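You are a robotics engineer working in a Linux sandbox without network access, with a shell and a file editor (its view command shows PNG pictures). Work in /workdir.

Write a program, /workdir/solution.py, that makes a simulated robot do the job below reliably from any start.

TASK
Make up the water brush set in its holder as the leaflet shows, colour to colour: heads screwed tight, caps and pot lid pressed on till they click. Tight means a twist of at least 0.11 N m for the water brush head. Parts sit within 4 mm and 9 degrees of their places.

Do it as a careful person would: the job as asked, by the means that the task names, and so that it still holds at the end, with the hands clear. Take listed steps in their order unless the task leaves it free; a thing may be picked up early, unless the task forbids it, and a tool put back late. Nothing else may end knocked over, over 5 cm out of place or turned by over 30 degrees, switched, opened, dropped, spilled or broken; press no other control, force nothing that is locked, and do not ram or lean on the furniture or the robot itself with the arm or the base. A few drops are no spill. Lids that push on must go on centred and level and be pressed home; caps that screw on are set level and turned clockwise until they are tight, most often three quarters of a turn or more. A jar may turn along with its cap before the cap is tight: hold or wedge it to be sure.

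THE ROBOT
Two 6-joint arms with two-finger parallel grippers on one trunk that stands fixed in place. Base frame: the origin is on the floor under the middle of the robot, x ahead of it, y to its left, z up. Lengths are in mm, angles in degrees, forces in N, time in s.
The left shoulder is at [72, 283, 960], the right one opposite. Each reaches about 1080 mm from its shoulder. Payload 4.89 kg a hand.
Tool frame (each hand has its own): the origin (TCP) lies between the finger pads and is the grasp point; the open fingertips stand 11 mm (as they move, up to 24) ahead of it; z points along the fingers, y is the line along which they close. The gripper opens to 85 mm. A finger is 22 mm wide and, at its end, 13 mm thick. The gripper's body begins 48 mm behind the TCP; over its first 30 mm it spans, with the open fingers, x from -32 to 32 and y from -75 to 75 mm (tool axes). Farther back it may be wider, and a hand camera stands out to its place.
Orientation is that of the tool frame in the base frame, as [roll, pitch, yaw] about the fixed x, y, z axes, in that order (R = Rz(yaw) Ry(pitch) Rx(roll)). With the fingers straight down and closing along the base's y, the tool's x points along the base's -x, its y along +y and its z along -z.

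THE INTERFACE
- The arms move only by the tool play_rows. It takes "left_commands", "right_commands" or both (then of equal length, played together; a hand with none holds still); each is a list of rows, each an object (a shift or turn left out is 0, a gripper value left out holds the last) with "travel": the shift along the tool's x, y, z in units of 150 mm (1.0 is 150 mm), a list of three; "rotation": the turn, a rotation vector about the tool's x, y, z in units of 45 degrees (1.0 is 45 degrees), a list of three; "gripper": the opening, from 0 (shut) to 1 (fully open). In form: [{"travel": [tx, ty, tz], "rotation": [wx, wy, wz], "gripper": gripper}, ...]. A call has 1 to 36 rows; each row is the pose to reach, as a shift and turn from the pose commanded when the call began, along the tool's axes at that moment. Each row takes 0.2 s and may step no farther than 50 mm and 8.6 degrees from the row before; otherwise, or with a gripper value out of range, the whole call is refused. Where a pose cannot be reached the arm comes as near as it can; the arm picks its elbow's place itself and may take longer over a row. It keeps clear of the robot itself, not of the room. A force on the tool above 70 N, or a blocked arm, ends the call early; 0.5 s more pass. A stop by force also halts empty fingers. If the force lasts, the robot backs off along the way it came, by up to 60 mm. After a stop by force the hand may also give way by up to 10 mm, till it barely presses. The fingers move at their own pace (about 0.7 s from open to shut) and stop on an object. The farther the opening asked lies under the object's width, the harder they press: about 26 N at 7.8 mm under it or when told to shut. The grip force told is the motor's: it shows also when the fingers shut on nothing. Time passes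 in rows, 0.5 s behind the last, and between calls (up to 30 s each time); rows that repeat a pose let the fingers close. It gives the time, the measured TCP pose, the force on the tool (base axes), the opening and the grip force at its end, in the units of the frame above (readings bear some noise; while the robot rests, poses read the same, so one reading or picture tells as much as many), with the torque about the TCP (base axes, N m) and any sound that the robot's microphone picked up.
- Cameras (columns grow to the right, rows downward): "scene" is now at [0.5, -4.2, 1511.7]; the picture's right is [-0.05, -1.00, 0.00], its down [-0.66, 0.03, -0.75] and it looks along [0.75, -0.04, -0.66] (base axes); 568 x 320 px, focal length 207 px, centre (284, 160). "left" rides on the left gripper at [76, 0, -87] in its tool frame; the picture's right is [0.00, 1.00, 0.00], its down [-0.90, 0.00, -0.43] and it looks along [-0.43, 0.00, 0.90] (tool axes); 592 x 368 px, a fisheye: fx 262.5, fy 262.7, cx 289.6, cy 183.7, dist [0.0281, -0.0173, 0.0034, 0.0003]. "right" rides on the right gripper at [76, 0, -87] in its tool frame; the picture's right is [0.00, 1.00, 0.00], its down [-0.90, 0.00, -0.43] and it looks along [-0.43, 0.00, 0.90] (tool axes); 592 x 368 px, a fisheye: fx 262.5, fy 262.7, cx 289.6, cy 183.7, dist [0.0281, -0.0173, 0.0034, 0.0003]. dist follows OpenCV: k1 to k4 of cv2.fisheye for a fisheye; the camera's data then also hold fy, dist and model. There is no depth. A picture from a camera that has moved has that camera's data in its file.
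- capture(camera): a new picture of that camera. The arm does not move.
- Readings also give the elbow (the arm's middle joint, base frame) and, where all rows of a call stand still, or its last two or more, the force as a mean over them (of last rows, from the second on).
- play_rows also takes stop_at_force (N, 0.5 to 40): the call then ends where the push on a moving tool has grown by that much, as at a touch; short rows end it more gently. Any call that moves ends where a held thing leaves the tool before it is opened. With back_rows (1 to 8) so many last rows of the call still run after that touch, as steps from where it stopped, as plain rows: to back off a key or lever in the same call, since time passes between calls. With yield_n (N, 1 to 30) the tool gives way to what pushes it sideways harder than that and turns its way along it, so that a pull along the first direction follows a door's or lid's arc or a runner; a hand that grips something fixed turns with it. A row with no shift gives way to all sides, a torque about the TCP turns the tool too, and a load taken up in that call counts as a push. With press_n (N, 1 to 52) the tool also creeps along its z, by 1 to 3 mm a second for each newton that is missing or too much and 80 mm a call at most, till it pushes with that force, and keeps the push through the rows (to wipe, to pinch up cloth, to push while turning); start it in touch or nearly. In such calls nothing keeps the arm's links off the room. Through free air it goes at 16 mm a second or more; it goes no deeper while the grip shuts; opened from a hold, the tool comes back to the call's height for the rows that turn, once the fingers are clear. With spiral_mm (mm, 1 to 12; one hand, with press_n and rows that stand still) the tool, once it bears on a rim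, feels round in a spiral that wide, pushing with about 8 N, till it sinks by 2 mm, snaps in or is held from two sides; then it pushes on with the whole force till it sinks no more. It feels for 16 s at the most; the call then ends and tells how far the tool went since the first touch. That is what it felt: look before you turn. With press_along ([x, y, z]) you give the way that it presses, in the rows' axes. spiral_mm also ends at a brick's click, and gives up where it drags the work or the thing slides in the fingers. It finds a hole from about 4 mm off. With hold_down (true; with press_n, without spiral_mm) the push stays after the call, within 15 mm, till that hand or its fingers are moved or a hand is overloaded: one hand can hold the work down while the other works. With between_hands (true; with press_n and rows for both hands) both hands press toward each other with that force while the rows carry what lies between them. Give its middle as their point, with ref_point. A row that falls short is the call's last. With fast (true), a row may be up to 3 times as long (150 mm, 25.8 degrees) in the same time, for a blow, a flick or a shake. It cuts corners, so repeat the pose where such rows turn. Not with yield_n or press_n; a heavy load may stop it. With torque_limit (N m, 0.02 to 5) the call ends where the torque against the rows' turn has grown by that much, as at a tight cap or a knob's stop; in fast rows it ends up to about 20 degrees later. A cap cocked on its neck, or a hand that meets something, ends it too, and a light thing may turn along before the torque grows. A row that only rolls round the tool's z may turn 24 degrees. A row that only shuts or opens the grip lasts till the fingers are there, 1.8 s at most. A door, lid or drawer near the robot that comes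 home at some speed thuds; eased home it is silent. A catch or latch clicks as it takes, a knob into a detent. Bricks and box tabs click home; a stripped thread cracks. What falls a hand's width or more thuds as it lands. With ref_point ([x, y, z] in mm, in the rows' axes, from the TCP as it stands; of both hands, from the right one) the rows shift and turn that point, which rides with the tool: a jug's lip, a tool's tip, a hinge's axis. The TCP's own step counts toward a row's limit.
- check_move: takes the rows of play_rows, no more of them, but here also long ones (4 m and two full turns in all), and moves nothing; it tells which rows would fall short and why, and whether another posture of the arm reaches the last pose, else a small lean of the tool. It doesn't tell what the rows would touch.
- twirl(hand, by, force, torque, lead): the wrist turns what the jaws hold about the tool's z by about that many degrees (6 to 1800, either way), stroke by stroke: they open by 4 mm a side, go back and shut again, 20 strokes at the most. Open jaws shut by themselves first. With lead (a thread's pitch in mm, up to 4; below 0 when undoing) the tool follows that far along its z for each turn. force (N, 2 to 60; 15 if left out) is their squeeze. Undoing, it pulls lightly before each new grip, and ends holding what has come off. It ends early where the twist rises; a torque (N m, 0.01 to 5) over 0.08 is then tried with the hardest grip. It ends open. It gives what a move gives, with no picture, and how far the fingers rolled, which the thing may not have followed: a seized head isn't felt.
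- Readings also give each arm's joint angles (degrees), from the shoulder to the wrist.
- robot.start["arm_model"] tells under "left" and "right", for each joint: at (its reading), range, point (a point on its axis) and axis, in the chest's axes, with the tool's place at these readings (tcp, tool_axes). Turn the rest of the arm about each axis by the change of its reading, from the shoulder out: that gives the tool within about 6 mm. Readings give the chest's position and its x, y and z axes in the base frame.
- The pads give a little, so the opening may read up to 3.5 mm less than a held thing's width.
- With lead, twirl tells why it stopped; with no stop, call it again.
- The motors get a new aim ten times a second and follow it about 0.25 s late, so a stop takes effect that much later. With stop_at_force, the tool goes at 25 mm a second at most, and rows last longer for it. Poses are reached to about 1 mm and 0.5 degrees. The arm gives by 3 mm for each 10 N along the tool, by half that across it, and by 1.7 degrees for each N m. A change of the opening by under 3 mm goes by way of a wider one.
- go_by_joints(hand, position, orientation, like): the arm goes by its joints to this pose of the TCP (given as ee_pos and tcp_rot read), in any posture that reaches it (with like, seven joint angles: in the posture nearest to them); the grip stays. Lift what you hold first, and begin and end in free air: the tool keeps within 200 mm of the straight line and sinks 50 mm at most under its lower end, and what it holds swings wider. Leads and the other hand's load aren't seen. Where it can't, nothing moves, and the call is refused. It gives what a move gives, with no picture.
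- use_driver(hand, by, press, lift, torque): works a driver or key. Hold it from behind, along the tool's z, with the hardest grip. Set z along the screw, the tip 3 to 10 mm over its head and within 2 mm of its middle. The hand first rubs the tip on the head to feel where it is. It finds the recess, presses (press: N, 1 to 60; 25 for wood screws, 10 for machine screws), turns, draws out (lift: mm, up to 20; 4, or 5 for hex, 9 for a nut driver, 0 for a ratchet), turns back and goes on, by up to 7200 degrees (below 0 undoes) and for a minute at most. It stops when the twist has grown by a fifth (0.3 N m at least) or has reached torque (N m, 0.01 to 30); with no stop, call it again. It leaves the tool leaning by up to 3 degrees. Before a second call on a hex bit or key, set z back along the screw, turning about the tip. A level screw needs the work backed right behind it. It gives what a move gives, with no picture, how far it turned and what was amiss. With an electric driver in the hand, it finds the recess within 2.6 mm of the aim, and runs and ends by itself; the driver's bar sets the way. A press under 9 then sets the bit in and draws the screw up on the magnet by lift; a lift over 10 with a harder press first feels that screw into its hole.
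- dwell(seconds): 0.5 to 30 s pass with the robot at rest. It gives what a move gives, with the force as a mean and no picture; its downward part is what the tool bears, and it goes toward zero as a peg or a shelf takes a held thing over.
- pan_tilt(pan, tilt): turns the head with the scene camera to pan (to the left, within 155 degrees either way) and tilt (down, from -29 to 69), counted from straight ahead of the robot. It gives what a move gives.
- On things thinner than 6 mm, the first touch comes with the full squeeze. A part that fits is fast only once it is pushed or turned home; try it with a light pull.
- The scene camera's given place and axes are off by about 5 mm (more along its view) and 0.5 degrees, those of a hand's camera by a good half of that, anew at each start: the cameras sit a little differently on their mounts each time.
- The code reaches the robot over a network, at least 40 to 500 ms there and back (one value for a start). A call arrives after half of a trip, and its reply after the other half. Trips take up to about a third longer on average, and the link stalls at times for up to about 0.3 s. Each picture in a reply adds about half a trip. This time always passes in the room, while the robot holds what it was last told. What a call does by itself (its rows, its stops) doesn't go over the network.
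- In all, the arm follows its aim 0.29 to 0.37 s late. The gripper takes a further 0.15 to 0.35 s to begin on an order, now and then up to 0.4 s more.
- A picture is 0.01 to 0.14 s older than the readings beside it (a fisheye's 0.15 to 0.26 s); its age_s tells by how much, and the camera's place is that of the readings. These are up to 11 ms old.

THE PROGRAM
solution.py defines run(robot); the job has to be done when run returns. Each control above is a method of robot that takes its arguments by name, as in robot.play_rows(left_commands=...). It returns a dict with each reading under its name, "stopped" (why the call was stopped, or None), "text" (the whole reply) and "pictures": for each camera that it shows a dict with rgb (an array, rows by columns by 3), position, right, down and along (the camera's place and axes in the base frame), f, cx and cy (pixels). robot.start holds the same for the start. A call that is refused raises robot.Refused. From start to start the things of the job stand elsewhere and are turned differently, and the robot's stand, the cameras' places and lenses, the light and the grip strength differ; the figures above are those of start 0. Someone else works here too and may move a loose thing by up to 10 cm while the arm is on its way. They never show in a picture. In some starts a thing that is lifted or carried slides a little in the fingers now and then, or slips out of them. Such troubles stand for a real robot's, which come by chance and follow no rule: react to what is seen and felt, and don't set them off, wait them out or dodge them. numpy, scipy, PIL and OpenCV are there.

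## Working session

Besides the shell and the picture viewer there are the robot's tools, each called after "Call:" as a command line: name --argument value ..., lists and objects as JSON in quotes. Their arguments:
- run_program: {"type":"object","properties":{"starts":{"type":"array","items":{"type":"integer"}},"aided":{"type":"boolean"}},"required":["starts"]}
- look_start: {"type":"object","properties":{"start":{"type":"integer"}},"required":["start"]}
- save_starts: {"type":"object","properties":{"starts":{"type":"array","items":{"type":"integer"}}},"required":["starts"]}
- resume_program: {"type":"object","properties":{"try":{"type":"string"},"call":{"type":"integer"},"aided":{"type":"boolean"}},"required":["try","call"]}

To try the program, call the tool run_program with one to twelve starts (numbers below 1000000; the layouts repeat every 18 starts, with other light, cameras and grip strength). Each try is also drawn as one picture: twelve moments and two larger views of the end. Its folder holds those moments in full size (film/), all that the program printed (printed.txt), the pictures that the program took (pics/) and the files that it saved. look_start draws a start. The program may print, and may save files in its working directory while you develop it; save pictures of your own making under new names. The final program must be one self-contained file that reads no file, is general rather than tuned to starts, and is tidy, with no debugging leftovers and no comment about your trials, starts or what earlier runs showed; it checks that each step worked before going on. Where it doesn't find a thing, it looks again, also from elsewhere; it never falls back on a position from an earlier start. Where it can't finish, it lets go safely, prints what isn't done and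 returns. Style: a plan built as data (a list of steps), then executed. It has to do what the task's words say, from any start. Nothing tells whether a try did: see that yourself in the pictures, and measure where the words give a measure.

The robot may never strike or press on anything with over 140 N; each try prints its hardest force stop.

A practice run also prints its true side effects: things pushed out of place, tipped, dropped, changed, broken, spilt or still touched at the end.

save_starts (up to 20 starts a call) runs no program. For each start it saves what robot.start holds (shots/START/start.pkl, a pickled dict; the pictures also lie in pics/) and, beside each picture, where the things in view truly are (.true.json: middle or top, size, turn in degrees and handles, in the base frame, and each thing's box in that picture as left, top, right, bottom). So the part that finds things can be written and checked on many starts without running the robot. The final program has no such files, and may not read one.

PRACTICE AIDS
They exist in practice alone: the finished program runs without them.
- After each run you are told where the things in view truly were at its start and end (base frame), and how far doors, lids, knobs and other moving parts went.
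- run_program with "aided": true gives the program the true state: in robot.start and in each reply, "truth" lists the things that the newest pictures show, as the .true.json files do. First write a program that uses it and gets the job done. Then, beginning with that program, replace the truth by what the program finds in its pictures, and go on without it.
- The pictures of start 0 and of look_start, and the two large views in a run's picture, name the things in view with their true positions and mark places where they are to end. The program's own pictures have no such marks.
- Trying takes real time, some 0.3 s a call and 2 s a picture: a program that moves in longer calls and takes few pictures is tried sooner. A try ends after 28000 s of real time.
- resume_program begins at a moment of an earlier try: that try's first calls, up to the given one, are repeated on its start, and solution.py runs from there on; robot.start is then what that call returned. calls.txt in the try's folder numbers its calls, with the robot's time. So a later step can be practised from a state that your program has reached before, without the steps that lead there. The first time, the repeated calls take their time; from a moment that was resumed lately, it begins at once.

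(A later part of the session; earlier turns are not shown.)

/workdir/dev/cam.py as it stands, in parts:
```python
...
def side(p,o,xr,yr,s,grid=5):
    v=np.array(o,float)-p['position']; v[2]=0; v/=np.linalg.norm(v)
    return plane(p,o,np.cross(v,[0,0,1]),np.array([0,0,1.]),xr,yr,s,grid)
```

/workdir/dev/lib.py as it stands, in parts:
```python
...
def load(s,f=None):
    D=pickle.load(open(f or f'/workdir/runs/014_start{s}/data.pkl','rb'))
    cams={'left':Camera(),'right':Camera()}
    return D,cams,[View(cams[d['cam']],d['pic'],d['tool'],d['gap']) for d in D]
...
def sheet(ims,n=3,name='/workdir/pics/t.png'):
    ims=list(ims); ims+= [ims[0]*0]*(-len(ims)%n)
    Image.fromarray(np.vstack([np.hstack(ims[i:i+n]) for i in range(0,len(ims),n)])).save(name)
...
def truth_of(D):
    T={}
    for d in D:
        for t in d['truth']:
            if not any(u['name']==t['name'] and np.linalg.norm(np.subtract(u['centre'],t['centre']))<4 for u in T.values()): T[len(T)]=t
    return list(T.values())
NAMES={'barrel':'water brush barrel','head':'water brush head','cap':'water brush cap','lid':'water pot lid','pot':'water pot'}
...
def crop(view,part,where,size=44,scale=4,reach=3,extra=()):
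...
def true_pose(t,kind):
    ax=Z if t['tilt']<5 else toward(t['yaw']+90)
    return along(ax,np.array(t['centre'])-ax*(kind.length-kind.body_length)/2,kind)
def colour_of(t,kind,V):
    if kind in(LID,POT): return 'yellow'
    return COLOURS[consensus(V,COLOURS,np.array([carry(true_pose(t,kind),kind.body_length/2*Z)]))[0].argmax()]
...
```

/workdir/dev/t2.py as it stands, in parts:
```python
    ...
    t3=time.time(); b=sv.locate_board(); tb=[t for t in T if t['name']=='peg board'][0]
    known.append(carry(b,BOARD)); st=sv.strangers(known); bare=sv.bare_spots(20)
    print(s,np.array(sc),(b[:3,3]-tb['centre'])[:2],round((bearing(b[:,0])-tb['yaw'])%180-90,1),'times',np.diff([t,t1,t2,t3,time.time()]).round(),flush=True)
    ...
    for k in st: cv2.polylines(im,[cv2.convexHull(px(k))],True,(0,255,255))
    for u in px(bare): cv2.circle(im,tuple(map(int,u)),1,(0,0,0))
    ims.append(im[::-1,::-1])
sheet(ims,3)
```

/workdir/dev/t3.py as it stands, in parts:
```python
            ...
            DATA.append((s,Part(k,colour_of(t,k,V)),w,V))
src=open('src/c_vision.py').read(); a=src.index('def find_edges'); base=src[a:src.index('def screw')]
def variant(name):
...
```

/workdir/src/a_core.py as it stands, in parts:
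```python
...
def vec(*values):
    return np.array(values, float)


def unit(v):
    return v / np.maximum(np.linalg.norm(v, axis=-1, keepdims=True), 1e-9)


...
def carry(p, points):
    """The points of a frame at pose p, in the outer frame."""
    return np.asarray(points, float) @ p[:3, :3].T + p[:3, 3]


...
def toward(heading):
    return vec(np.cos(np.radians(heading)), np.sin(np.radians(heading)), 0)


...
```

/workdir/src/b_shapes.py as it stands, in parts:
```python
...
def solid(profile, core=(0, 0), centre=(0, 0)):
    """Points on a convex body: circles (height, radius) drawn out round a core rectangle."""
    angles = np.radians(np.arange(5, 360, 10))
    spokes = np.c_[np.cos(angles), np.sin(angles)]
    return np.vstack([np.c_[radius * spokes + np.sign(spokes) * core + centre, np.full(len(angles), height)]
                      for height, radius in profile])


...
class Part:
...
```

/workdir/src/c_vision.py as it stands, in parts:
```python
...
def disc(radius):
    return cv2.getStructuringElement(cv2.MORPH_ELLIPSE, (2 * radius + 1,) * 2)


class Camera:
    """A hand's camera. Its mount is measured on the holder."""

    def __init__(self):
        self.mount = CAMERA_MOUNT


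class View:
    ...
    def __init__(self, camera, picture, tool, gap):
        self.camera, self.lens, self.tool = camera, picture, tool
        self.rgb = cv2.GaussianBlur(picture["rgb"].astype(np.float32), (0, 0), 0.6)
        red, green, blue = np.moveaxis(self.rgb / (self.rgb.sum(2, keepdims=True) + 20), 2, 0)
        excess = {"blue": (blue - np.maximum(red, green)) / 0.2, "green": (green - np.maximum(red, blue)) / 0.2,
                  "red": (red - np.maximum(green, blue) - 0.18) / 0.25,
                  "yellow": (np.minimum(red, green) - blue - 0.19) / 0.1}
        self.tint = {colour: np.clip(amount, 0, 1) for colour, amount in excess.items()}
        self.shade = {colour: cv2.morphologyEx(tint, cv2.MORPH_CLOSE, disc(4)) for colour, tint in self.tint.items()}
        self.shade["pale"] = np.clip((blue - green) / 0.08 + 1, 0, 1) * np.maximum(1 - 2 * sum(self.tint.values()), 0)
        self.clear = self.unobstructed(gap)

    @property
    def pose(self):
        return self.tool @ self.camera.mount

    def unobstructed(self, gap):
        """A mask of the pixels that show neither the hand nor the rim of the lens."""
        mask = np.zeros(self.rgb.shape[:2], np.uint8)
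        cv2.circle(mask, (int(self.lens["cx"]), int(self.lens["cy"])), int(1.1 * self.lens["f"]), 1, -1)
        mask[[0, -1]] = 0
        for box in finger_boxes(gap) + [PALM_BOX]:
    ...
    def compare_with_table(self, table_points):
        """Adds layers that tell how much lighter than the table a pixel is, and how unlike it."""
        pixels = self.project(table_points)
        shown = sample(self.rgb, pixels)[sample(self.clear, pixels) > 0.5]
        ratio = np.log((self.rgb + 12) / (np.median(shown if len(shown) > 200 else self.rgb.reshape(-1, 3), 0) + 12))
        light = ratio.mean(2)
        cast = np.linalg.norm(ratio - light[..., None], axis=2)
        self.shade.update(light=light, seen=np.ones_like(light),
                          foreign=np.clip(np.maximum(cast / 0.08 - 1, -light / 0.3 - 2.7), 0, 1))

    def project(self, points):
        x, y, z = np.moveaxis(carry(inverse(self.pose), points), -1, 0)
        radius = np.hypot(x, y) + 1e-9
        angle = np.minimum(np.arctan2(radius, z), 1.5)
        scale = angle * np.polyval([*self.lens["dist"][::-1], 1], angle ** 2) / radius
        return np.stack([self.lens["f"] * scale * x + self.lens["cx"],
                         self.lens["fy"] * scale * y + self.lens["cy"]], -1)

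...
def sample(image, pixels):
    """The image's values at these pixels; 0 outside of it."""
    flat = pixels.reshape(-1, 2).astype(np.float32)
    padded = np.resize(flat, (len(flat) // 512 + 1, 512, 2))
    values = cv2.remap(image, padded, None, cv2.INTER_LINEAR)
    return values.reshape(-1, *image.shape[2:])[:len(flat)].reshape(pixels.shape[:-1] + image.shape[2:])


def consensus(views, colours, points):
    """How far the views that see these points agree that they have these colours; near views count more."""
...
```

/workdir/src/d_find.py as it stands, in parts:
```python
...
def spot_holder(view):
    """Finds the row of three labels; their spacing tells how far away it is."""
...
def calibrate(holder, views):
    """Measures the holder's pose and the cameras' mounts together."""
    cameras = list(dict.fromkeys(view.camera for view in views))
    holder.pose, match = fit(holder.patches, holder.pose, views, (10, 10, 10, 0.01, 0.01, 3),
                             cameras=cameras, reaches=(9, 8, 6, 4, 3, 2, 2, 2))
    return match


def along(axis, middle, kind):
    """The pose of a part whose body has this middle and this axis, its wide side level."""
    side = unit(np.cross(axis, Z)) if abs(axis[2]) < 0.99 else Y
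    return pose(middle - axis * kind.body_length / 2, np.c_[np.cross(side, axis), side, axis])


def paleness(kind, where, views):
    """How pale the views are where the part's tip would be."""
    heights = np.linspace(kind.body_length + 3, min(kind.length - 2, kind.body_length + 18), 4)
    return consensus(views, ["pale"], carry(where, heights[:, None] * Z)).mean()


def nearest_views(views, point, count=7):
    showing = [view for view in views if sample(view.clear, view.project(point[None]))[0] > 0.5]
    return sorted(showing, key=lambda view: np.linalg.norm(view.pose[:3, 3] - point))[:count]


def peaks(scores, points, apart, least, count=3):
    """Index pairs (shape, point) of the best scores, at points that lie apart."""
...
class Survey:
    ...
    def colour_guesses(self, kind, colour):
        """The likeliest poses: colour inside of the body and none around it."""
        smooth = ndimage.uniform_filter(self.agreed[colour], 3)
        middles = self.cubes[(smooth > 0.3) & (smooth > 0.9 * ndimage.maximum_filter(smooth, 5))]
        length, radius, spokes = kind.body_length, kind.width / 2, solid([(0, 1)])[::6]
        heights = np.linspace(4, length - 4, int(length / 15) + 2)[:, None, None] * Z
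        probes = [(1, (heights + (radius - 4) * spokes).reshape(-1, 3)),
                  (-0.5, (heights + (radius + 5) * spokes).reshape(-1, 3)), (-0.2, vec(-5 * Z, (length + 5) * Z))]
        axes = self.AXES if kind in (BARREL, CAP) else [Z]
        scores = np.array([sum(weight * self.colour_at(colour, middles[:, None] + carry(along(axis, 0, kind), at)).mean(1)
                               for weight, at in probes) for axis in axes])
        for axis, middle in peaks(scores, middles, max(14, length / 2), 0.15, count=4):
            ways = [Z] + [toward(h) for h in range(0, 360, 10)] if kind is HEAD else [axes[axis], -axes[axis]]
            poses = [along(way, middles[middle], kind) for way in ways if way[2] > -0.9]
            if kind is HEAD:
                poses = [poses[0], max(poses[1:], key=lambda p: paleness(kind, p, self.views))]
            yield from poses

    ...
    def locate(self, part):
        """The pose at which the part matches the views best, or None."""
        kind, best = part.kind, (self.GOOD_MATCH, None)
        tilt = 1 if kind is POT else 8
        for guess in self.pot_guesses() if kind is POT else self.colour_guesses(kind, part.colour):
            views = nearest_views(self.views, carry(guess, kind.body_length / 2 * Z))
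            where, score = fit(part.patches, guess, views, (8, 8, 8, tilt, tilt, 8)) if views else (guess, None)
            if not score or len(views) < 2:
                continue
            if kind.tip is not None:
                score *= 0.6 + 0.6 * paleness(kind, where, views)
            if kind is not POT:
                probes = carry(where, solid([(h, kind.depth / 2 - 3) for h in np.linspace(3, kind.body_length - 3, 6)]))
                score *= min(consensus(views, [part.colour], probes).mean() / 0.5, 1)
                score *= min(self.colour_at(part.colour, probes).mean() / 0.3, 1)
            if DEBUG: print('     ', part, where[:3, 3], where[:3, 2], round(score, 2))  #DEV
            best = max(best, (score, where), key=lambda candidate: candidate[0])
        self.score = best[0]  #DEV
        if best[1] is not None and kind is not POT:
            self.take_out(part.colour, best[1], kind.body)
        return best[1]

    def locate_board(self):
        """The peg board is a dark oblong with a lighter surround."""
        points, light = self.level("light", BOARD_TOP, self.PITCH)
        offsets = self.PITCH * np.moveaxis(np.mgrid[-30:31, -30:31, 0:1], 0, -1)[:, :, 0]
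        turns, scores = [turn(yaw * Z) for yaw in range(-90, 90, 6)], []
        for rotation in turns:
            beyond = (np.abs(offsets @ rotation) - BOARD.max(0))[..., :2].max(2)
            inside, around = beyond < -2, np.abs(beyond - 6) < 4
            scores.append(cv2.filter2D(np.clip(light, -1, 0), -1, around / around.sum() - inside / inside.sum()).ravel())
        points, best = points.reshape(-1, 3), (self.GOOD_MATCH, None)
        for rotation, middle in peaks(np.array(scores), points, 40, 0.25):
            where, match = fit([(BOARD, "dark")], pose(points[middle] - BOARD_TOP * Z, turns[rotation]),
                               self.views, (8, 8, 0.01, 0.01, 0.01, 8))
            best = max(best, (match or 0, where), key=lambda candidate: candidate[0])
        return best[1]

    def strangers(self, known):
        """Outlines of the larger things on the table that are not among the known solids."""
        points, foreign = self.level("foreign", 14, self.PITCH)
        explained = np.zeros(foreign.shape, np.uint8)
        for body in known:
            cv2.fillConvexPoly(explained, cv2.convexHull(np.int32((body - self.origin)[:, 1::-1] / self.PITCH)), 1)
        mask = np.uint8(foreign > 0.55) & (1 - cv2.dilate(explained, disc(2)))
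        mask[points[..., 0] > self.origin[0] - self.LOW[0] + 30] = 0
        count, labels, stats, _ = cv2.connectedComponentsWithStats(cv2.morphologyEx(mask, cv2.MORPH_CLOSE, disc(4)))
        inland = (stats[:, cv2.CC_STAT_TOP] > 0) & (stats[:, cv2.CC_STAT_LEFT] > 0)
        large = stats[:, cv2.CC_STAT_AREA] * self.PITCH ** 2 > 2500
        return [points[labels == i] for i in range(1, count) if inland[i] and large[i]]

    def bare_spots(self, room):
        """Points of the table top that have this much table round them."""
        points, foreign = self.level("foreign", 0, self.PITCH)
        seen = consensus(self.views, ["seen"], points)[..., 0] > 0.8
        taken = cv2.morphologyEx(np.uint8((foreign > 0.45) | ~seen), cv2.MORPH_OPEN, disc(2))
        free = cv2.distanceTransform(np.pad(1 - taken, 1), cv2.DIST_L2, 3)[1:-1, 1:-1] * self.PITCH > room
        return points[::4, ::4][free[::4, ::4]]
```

View /workdir/pics/t.png

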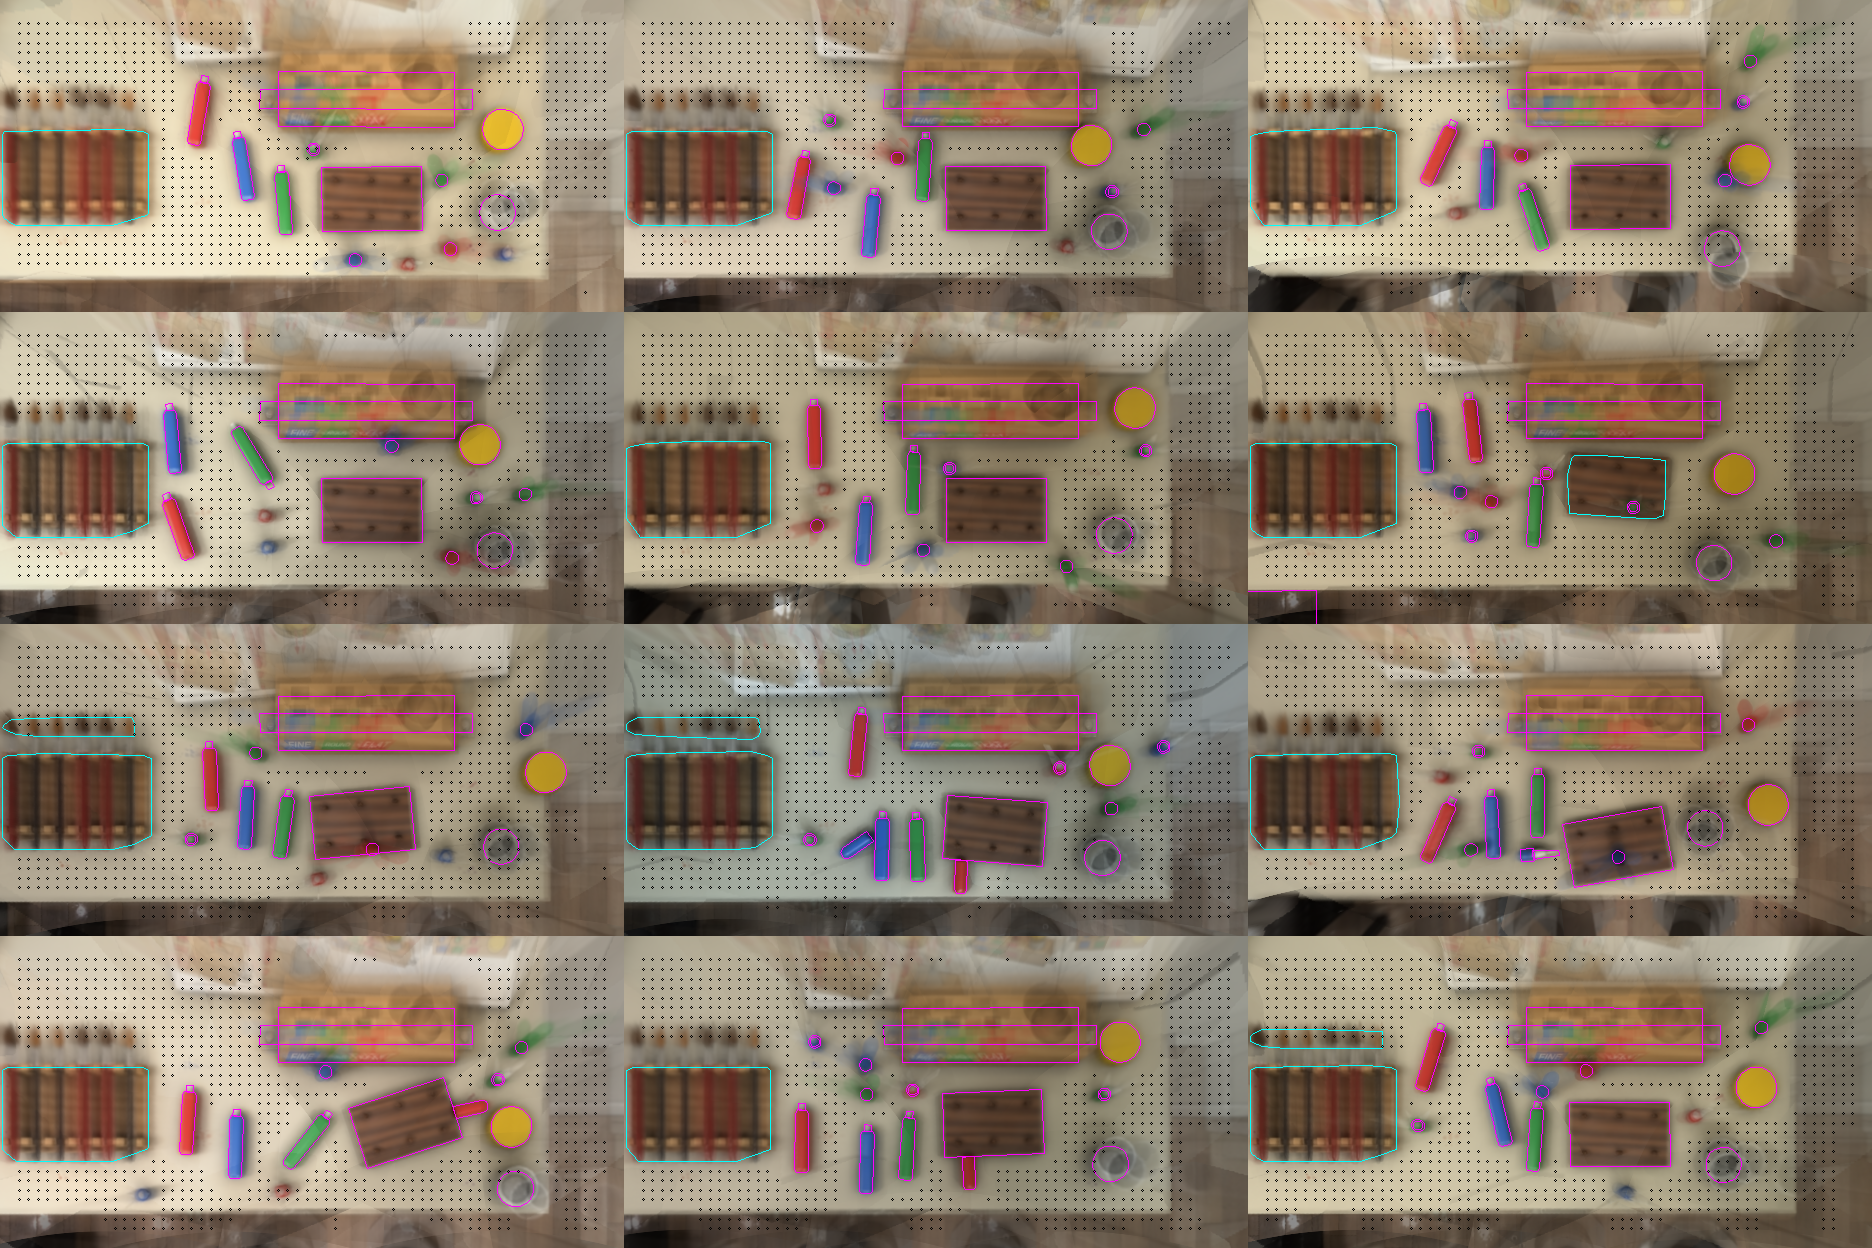

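```bash
cd /workdir && cat > dev/t.py <<'E'
exec(open('dev/lib.py').read())
ims=[]
for s in (1,4,13,15):
    D,cams,V=load(s); T=truth_of(D); h=spot_holder(V[0]); calibrate(h,V)
    for t in [t for t in T if t['name']==NAMES['head']]:
        k=HEAD; p=Part(k,colour_of(t,k,V)); w=true_pose(t,k); vs=nearest_views(V,w[:3,3])
        w2,m=fit(p.patches,w,vs,(8,)*6)
        probes = carry(w2, solid([(h, k.depth / 2 - 3) for h in np.linspace(3, k.body_length - 3, 6)]))
        print(s,p,round(m,2),round(paleness(k,w2,vs),2),consensus(vs,[p.colour],probes).mean().round(2),len(vs))
        for v in (vs+vs)[:3]:
            ims.append(crop(v,p,w2,40,4)); r=v.lens; v.lens=dict(r,rgb=np.uint8(255*np.dstack([v.shade[p.colour],v.tint[p.colour],v.shade['pale']]))); ims.append(crop(v,p,w2,40,4)); v.lens=r
sheet(ims,12)
E
python dev/t.py
```

```text
1 blue head 0.65 0.6 0.36 7
1 green head 0.72 0.58 0.67 7
1 red head 0.69 0.5 0.35 7
4 blue head 0.77 0.65 0.47 7
4 green head 0.64 0.67 0.57 7
4 red head 0.73 0.65 0.27 7
13 blue head 0.79 0.68 0.42 7
13 green head 0.68 0.71 0.64 7
13 red head 0.67 0.65 0.32 7
15 blue head 0.73 0.51 0.43 7
15 green head 0.71 0.48 0.62 7
15 red head 0.75 0.62 0.29 7
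```

View /workdir/pics/t.png

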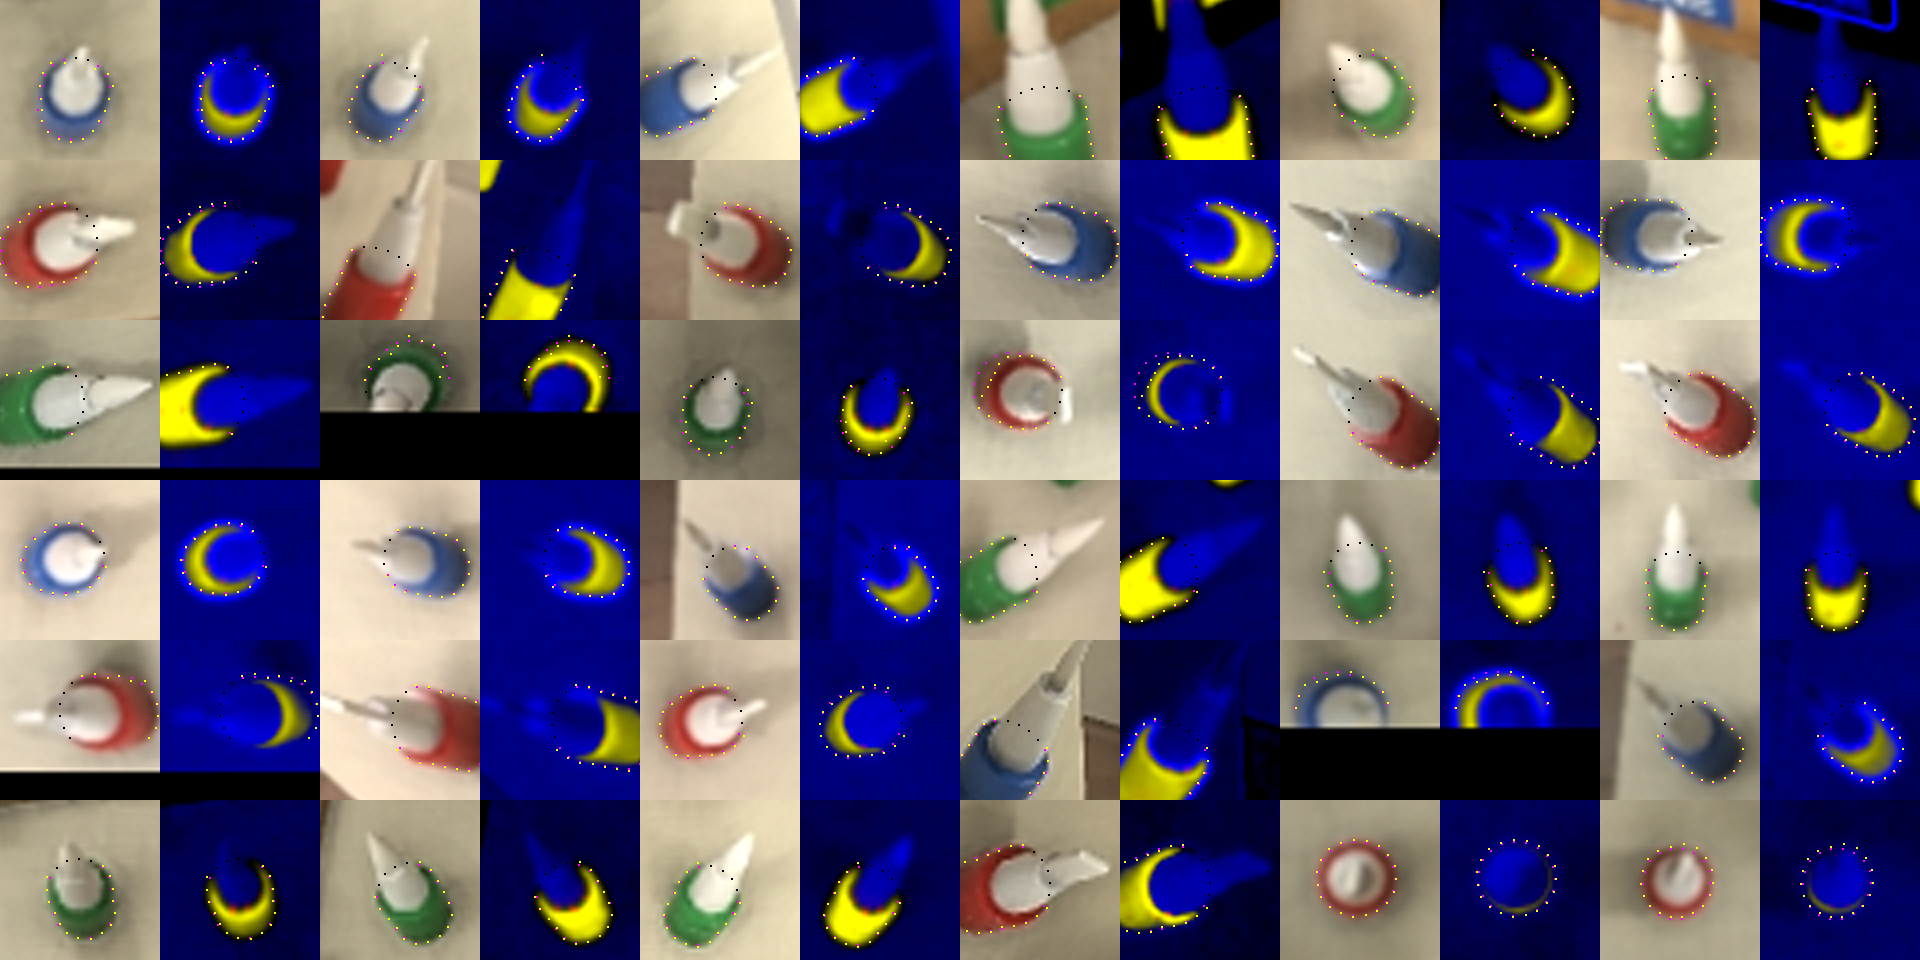

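```bash
cd /workdir && python - <<'E'
s=open('src/c_vision.py').read()
a=s.index("        self.rgb = cv2.Gauss"); b=s.index("    @property\n    def pose")
s=s[:a]+'''        self.rgb = cv2.GaussianBlur(picture["rgb"].astype(np.float32), (0, 0), 0.6)
        self.clear = self.unobstructed(gap)
        shown = self.rgb[self.clear > 0]
        white = np.median(shown[shown.sum(1) >= np.median(shown.sum(1))], 0) + 1
        balanced = self.rgb * white.mean() / white
        red, green, blue = np.moveaxis(balanced / (balanced.sum(2, keepdims=True) + 20), 2, 0)
        excess = {"blue": blue - np.maximum(red, green) - 0.05, "green": green - np.maximum(red, blue) - 0.02,
                  "red": red - 1.7 * green + 0.7 * np.minimum(blue, red) - 0.17,
                  "yellow": np.minimum(red, green) - blue - 0.18}
        self.tint = {colour: np.clip(amount / 0.1, 0, 1) for colour, amount in excess.items()}
        self.shade = {colour: rounded_out(tint) for colour, tint in self.tint.items()}

'''+s[b:]
s=s.replace("class Camera:",'''def rounded_out(tint):
    """The tint with the hollows of its small blobs filled, as where a tip hides a collar."""
    filled = tint.copy()
    for blob in cv2.findContours(np.uint8(tint > 0.4), cv2.RETR_EXTERNAL, cv2.CHAIN_APPROX_SIMPLE)[0]:
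        hull = cv2.convexHull(blob)
        if 20 < cv2.contourArea(hull) < 1200:
            cv2.fillConvexPoly(filled, hull, 1)
    return filled


class Camera:''')
open('src/c_vision.py','w').write(s)
E
cat > dev/t.py <<'E'
exec(open('dev/lib.py').read())
ims=[]
for s in (1,3,4,5,9,14):
    D,cams,V=load(s); T=truth_of(D); h=spot_holder(V[0]); calibrate(h,V)
    for t in [t for t in T if t['name']==NAMES['barrel']]:
        k=BARREL; w=true_pose(t,k); vs=nearest_views(V,w[:3,3])
        g=carry(w,np.moveaxis(np.mgrid[0:1,-14:14:.4,-14:100:.4],0,-1)[0])
        ims+=[np.uint8(sample(v.lens['rgb'].astype(np.float32),v.project(g))) for v in (vs+vs)[:5]]
        for v in V:
            for i in range(3): v.shade[i]=v.rgb[...,i]
        ims.append(np.uint8(consensus(vs,[0,1,2],g)))
sheet(ims,6)
E
python dev/t.py
```

```text
(no output)
```

View /workdir/pics/t.png

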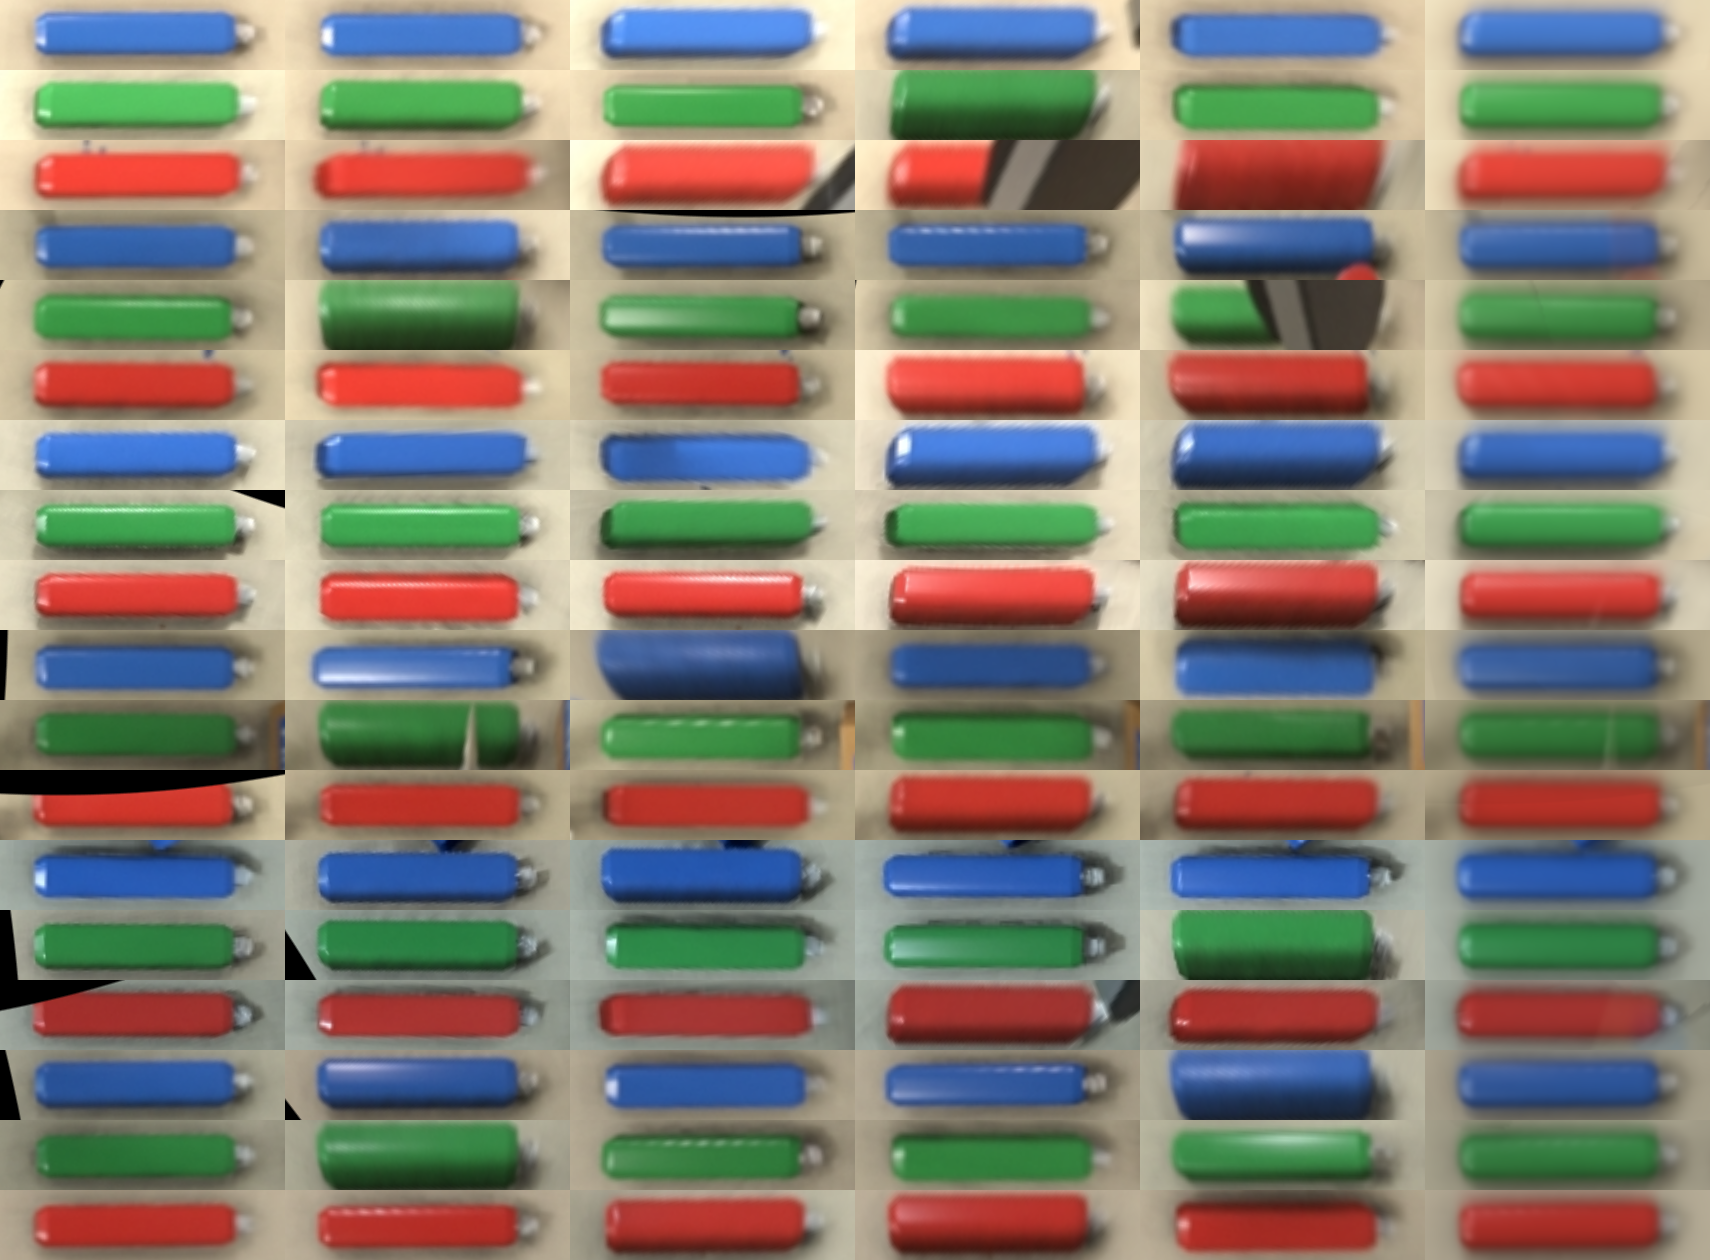

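```bash
cd /workdir && cat > dev/t.py <<'E'
exec(open('dev/lib.py').read())
def tips(kind,where,views):
    hs=[81,82.5,84] if kind is BARREL else [20,23,26,29]
    pts=carry(where,np.array(hs)[:,None]*Z); A=[];W=[]
    for v in views:
        sight=pts[0]-v.pose[:3,3]; side=np.cross(where[:3,2],unit(sight))
        px=v.project(pts+unit(side)*vec(0,-6.5,6.5)[:,None,None]*(1 if kind is BARREL else 1.15))
        c,l,r=np.log(sample(v.rgb,px)+12)
        if sample(v.clear,px).min()<.5: continue
        sat=c.max(1)-c.min(1)
        A.append([np.clip((c-(l+r)/2).mean(1),-.3,.3).mean(), np.minimum(np.abs(c-l).max(1),np.abs(c-r).max(1)).clip(0,.3).mean(),
          np.clip((c-(l+r)/2)@[-.5,-.5,1],-.1,.1).mean(), (np.minimum(np.abs(c-l).max(1),np.abs(c-r).max(1)).clip(0,.2)*(sat<.4)).mean(),(np.clip(np.minimum(c-l,c-r)[:,2],-.1,.2)*(sat<.4)).mean()])
        W.append((side@side)**2/(sight@sight))
    return np.average(A,0,W)*100
RB=[];RH=[]
for s in S:
    D,cams,V=load(s); T=truth_of(D); h=spot_holder(V[0]); calibrate(h,V)
    for k in (BARREL,HEAD):
      for t in [t for t in T if t['name']==NAMES[k.name]]:
        if k is HEAD and t['tilt']>5: t['yaw']+=180
        w=true_pose(t,k); vs=nearest_views(V,w[:3,3]); p=Part(k,colour_of(t,k,V)); w,_=fit(p.patches,w,vs,(8,)*6); m=carry(w,k.body_length/2*Z)
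        if k is BARREL: RB.append([tips(k,w,vs),tips(k,along(-w[:3,2],m,k),vs)])
        else:
            RH.append([tips(k,w,vs),np.max([tips(k,along(a,m,k),vs) for a in [Z]+[toward(x) for x in range(0,360,10)] if a@w[:3,2]<.8],0)])
            if t['tilt']>5: print(RH[-1])
for R in (np.array(RB),np.array(RH)):
    print('true',R[:,0].mean(0),R[:,0].min(0),'\nfalse',R[:,1].mean(0),R[:,1].max(0),'\nmargin',np.sort(R[:,0]-R[:,1],0)[:3])
E
python dev/t.py
```

```text
[array([29.52, 20.32,  9.81, 15.18, 14.09]), array([ 4.75, 19.62,  1.51, 14.95, -0.71])]
true [10.68 20.78  8.12 15.96  3.99] [-1.76 12.51  2.85  9.82 -5.68] 
false [-3.99  5.08  0.22  4.67 -5.43] [-0.43 12.4   3.48 11.8  -2.79] 
margin [[ 0.99  1.88  4.73  0.22 -0.54]
 [ 1.48  6.46  5.21  5.96  2.79]
 [ 3.59  9.23  5.8   6.35  3.11]]
true [ 5.14 18.72  6.38 15.04  4.78] [-25.83   9.04   0.03   8.4   -9.48] 
false [ 5.31 14.37  2.49 11.84  0.09] [20.74 29.31  6.87 19.05  6.49] 
margin [[-30.82  -7.42  -3.51  -5.74  -8.92]
 [-29.14  -6.07  -1.23  -1.06  -8.78]
 [-27.5   -5.55  -1.18  -0.76  -7.11]]
```

```bash
cd /workdir && python - <<'E'
s=open('src/d_find.py').read()
a=s.index("def paleness"); b=s.index("def nearest_views")
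s=s[:a]+'''def tip_shows(kind, where, views):
    """From -1 to 1: how much less yellow than its sides the place of the part's pale tip is."""
    heights = np.linspace(kind.body_length + 3, (kind.body_length + kind.length) / 2 + 2, 4)
    middle, total, weights = carry(where, heights[:, None] * Z), 0, 1e-12
    for view in views:
        sight = middle[0] - view.pose[:3, 3]
        side = np.cross(where[:3, 2], unit(sight))
        pixels = view.project(middle + unit(side) * vec(0, -7, 7)[:, None, None])
        on, left, right = np.log(sample(view.rgb, pixels) + 12) @ CONTRAST["blue"]
        weight = sample(view.clear, pixels).min() * (side @ side) ** 2 / (sight @ sight)
        total, weights = total + weight * np.clip(10 * on - 5 * (left + right), -1, 1).mean(), weights + weight
    return total / weights


'''+s[b:]
s=s.replace("key=lambda p: paleness(kind, p, self.views)","key=lambda p: tip_shows(kind, p, self.views)")
s=s.replace("score *= 0.6 + 0.6 * paleness(kind, where, views)","score *= 0.8 + 0.3 * tip_shows(kind, where, views) + 0.15 * (kind is HEAD) * where[2, 2]")
a=s.index("    def bare_spots"); s=s[:a].rstrip()+"\n"
s=s.replace("cv2.morphologyEx(mask, cv2.MORPH_CLOSE, disc(4))","cv2.morphologyEx(mask, cv2.MORPH_CLOSE, disc(7))")
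s=s.replace("mask = np.uint8(foreign > 0.55) & (1 - cv2.dilate(explained, disc(2)))","mask = cv2.morphologyEx(np.uint8(foreign > 0.55) & (1 - cv2.dilate(explained, disc(4))), cv2.MORPH_OPEN, disc(1))")
s=s.replace('''            best = max(best, (match or 0, where), key=lambda candidate: candidate[0])
        return best[1]''','''            if len(nearest_views(self.views, where[:3, 3])) > 2:
                best = max(best, (match or 0, where), key=lambda candidate: candidate[0])
        return best[1]''')
s=s.replace("peaks(np.array(scores), points, 40, 0.25)","peaks(np.array(scores), points, 40, 0.35)")
open('src/d_find.py','w').write(s)
s=open('src/c_vision.py').read()
s=s.replace('''self.shade.update(light=light, seen=np.ones_like(light),
                          foreign=''','''self.shade.update(light=light, foreign=''')
open('src/c_vision.py','w').write(s)
s=open('dev/t2.py').read()
s=s.replace("; bare=sv.bare_spots(20)","").replace("    for u in px(bare): cv2.circle(im,tuple(map(int,u)),1,(0,0,0))\n","")
open('dev/t2.py','w').write(s)
E
python -m cProfile -o /tmp/prof dev/t2.py; python -c "
import pstats; pstats.Stats('/tmp/prof').sort_stats('cumtime').print_stats(16)" | tail -22 | cut -c1-150
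```

```text
1 red head 0.81 [ 0.5  -0.17  1.98] 0.4 0
1 [0.99 0.95 0.84 0.88 0.88 0.89 0.72 0.85 0.81 0.88 0.9 ] [0.01 0.  ] 0.2 times [ 3.  4. 24.  1.]
2 green head 0.84 [-0.59  0.1   1.46] 0.8 0
2 red head 0.72 [0.35 0.08 1.65] 1.0 0
2 [1.01 0.88 0.88 0.91 0.95 0.93 0.71 0.84 0.72 0.85 0.87] [0.18 0.07] 0.1 times [ 2.  4. 26.  1.]
3 red head NONE
3 yellow lid 0.65 [ 0.39 -0.49  3.79] 13.7 0
3 [0.9  0.88 0.86 0.85 0.88 0.81 0.63 0.63 0.4  0.65 0.86] [ 1.9  -0.86] 0.5 times [ 2.  3. 18.  1.]
4 red head 0.75 [0.07 0.06 2.08] 0.2 0
4 [0.92 0.82 0.79 0.81 0.91 0.86 0.74 0.78 0.75 0.79 0.87] [0.08 0.01] 0.1 times [ 2.  3. 20.  1.]
5 green head 0.69 [0.1  0.47 1.39] 1.4 0
5 red head NONE
5 [0.93 0.89 0.88 0.91 0.86 0.88 0.68 0.69 0.4  0.72 0.88] [ 0.41 -0.36] 0.0 times [ 3.  3. 24.  1.]
6 red head 0.76 [-0.16  0.1   1.82] 0.9 0
6 [0.97 0.89 0.76 0.8  0.87 0.89 0.68 0.87 0.76 0.78 0.89] [-172.13  388.61] 4.1 times [ 2.  3. 24.  1.]
8 red head 0.71 [0.23 0.17 1.45] 0.3 0
8 [0.99 1.   0.83 0.93 0.93 0.83 0.68 0.79 0.71 0.84 0.9 ] [-0.29 -0.15] -0.3 times [ 3.  4. 29.  1.]
9 green barrel 0.61 [-0.25 -0.24  2.76] -1.5 -0.5
9 blue cap 0.79 [-0.18 -0.38 -0.68] -0.6 -177.4
9 red head 0.8 [-0.35  0.14  1.73] 0.6 0
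9 [0.86 0.61 0.87 0.79 0.87 0.81 0.65 0.77 0.8  0.79 0.88] [0.29 0.17] 0.7 times [ 3.  3. 31.  1.]
12 blue head 0.79 [-0.41 -0.16 -1.08] 3.8 175.3
12 red head 0.77 [-0.41 -0.12  2.22] 1.4 0
12 yellow lid 0.7 [0.04 0.18 4.04] 12.6 0
12 [0.86 0.94 0.75 0.85 0.72 0.84 0.79 0.73 0.77 0.7  0.88] [1.12 0.45] -0.5 times [ 3.  4. 30.  1.]
13 red cap 0.81 [ 0.33  0.1  -0.11] 0.1 -177.1
13 red head 0.72 [-0.2   0.13  1.65] 1.1 0
13 [0.99 0.98 0.85 0.79 0.94 0.81 0.73 0.78 0.72 0.75 0.82] [-0.03  0.15] 0.1 times [ 3.  3. 24.  1.]
14 blue head 0.72 [-0.46  0.47  1.41] 1.7 0
14 red head 0.76 [-0.09 -0.22  1.79] 0.8 0
14 [0.91 0.87 0.91 0.88 0.91 0.82 0.72 0.74 0.76 0.75 0.88] [0.36 0.31] 0.6 times [ 3.  3. 23.  1.]
15 red head NONE
15 [0.95 0.91 0.9  0.87 0.91 0.79 0.74 0.86 0.4  0.81 0.9 ] [0.2  0.05] 0.1 times [ 2.  3. 21.  1.]
   Ordered by: cumulative time
   List reduced from 2503 to 16 due to restriction <16>

   ncalls  tottime  percall  cumtime  percall filename:lineno(function)
    422/1    0.020    0.000  392.660  392.660 {built-in method builtins.exec}
        1    0.038    0.038  392.660  392.660 dev/t2.py:1(<module>)
      132    0.094    0.001  292.843    2.219 /workdir/src/d_find.py:152(locate)
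      969    0.898    0.001  163.059    0.168 /workdir/src/d_find.py:123(colour_guesses)
     1005    4.424    0.004  140.439    0.140 /workdir/src/c_vision.py:154(fit)
    48900   14.622    0.000  117.806    0.002 /workdir/src/c_vision.py:119(find_edges)
     8682    0.209    0.000  106.707    0.012 {built-in method builtins.sum}
    26400   16.175    0.001  106.498    0.004 /workdir/src/d_find.py:132(<genexpr>)
   281077   30.607    0.000   91.232    0.000 /workdir/src/c_vision.py:69(project)
    20649   12.982    0.001   75.819    0.004 /workdir/src/d_find.py:119(colour_at)
    48900    6.355    0.000   65.068    0.001 /workdir/src/c_vision.py:104(outline)
    20649   58.287    0.003   58.287    0.003 {built-in method scipy.ndimage._nd_image.geometric_transform}
      921   11.431    0.012   57.019    0.062 /workdir/src/c_vision.py:92(consensus)
     5731    6.188    0.001   49.102    0.009 /workdir/src/d_find.py:58(tip_shows)
     2445    0.025    0.000   46.247    0.019 {built-in method builtins.max}
```

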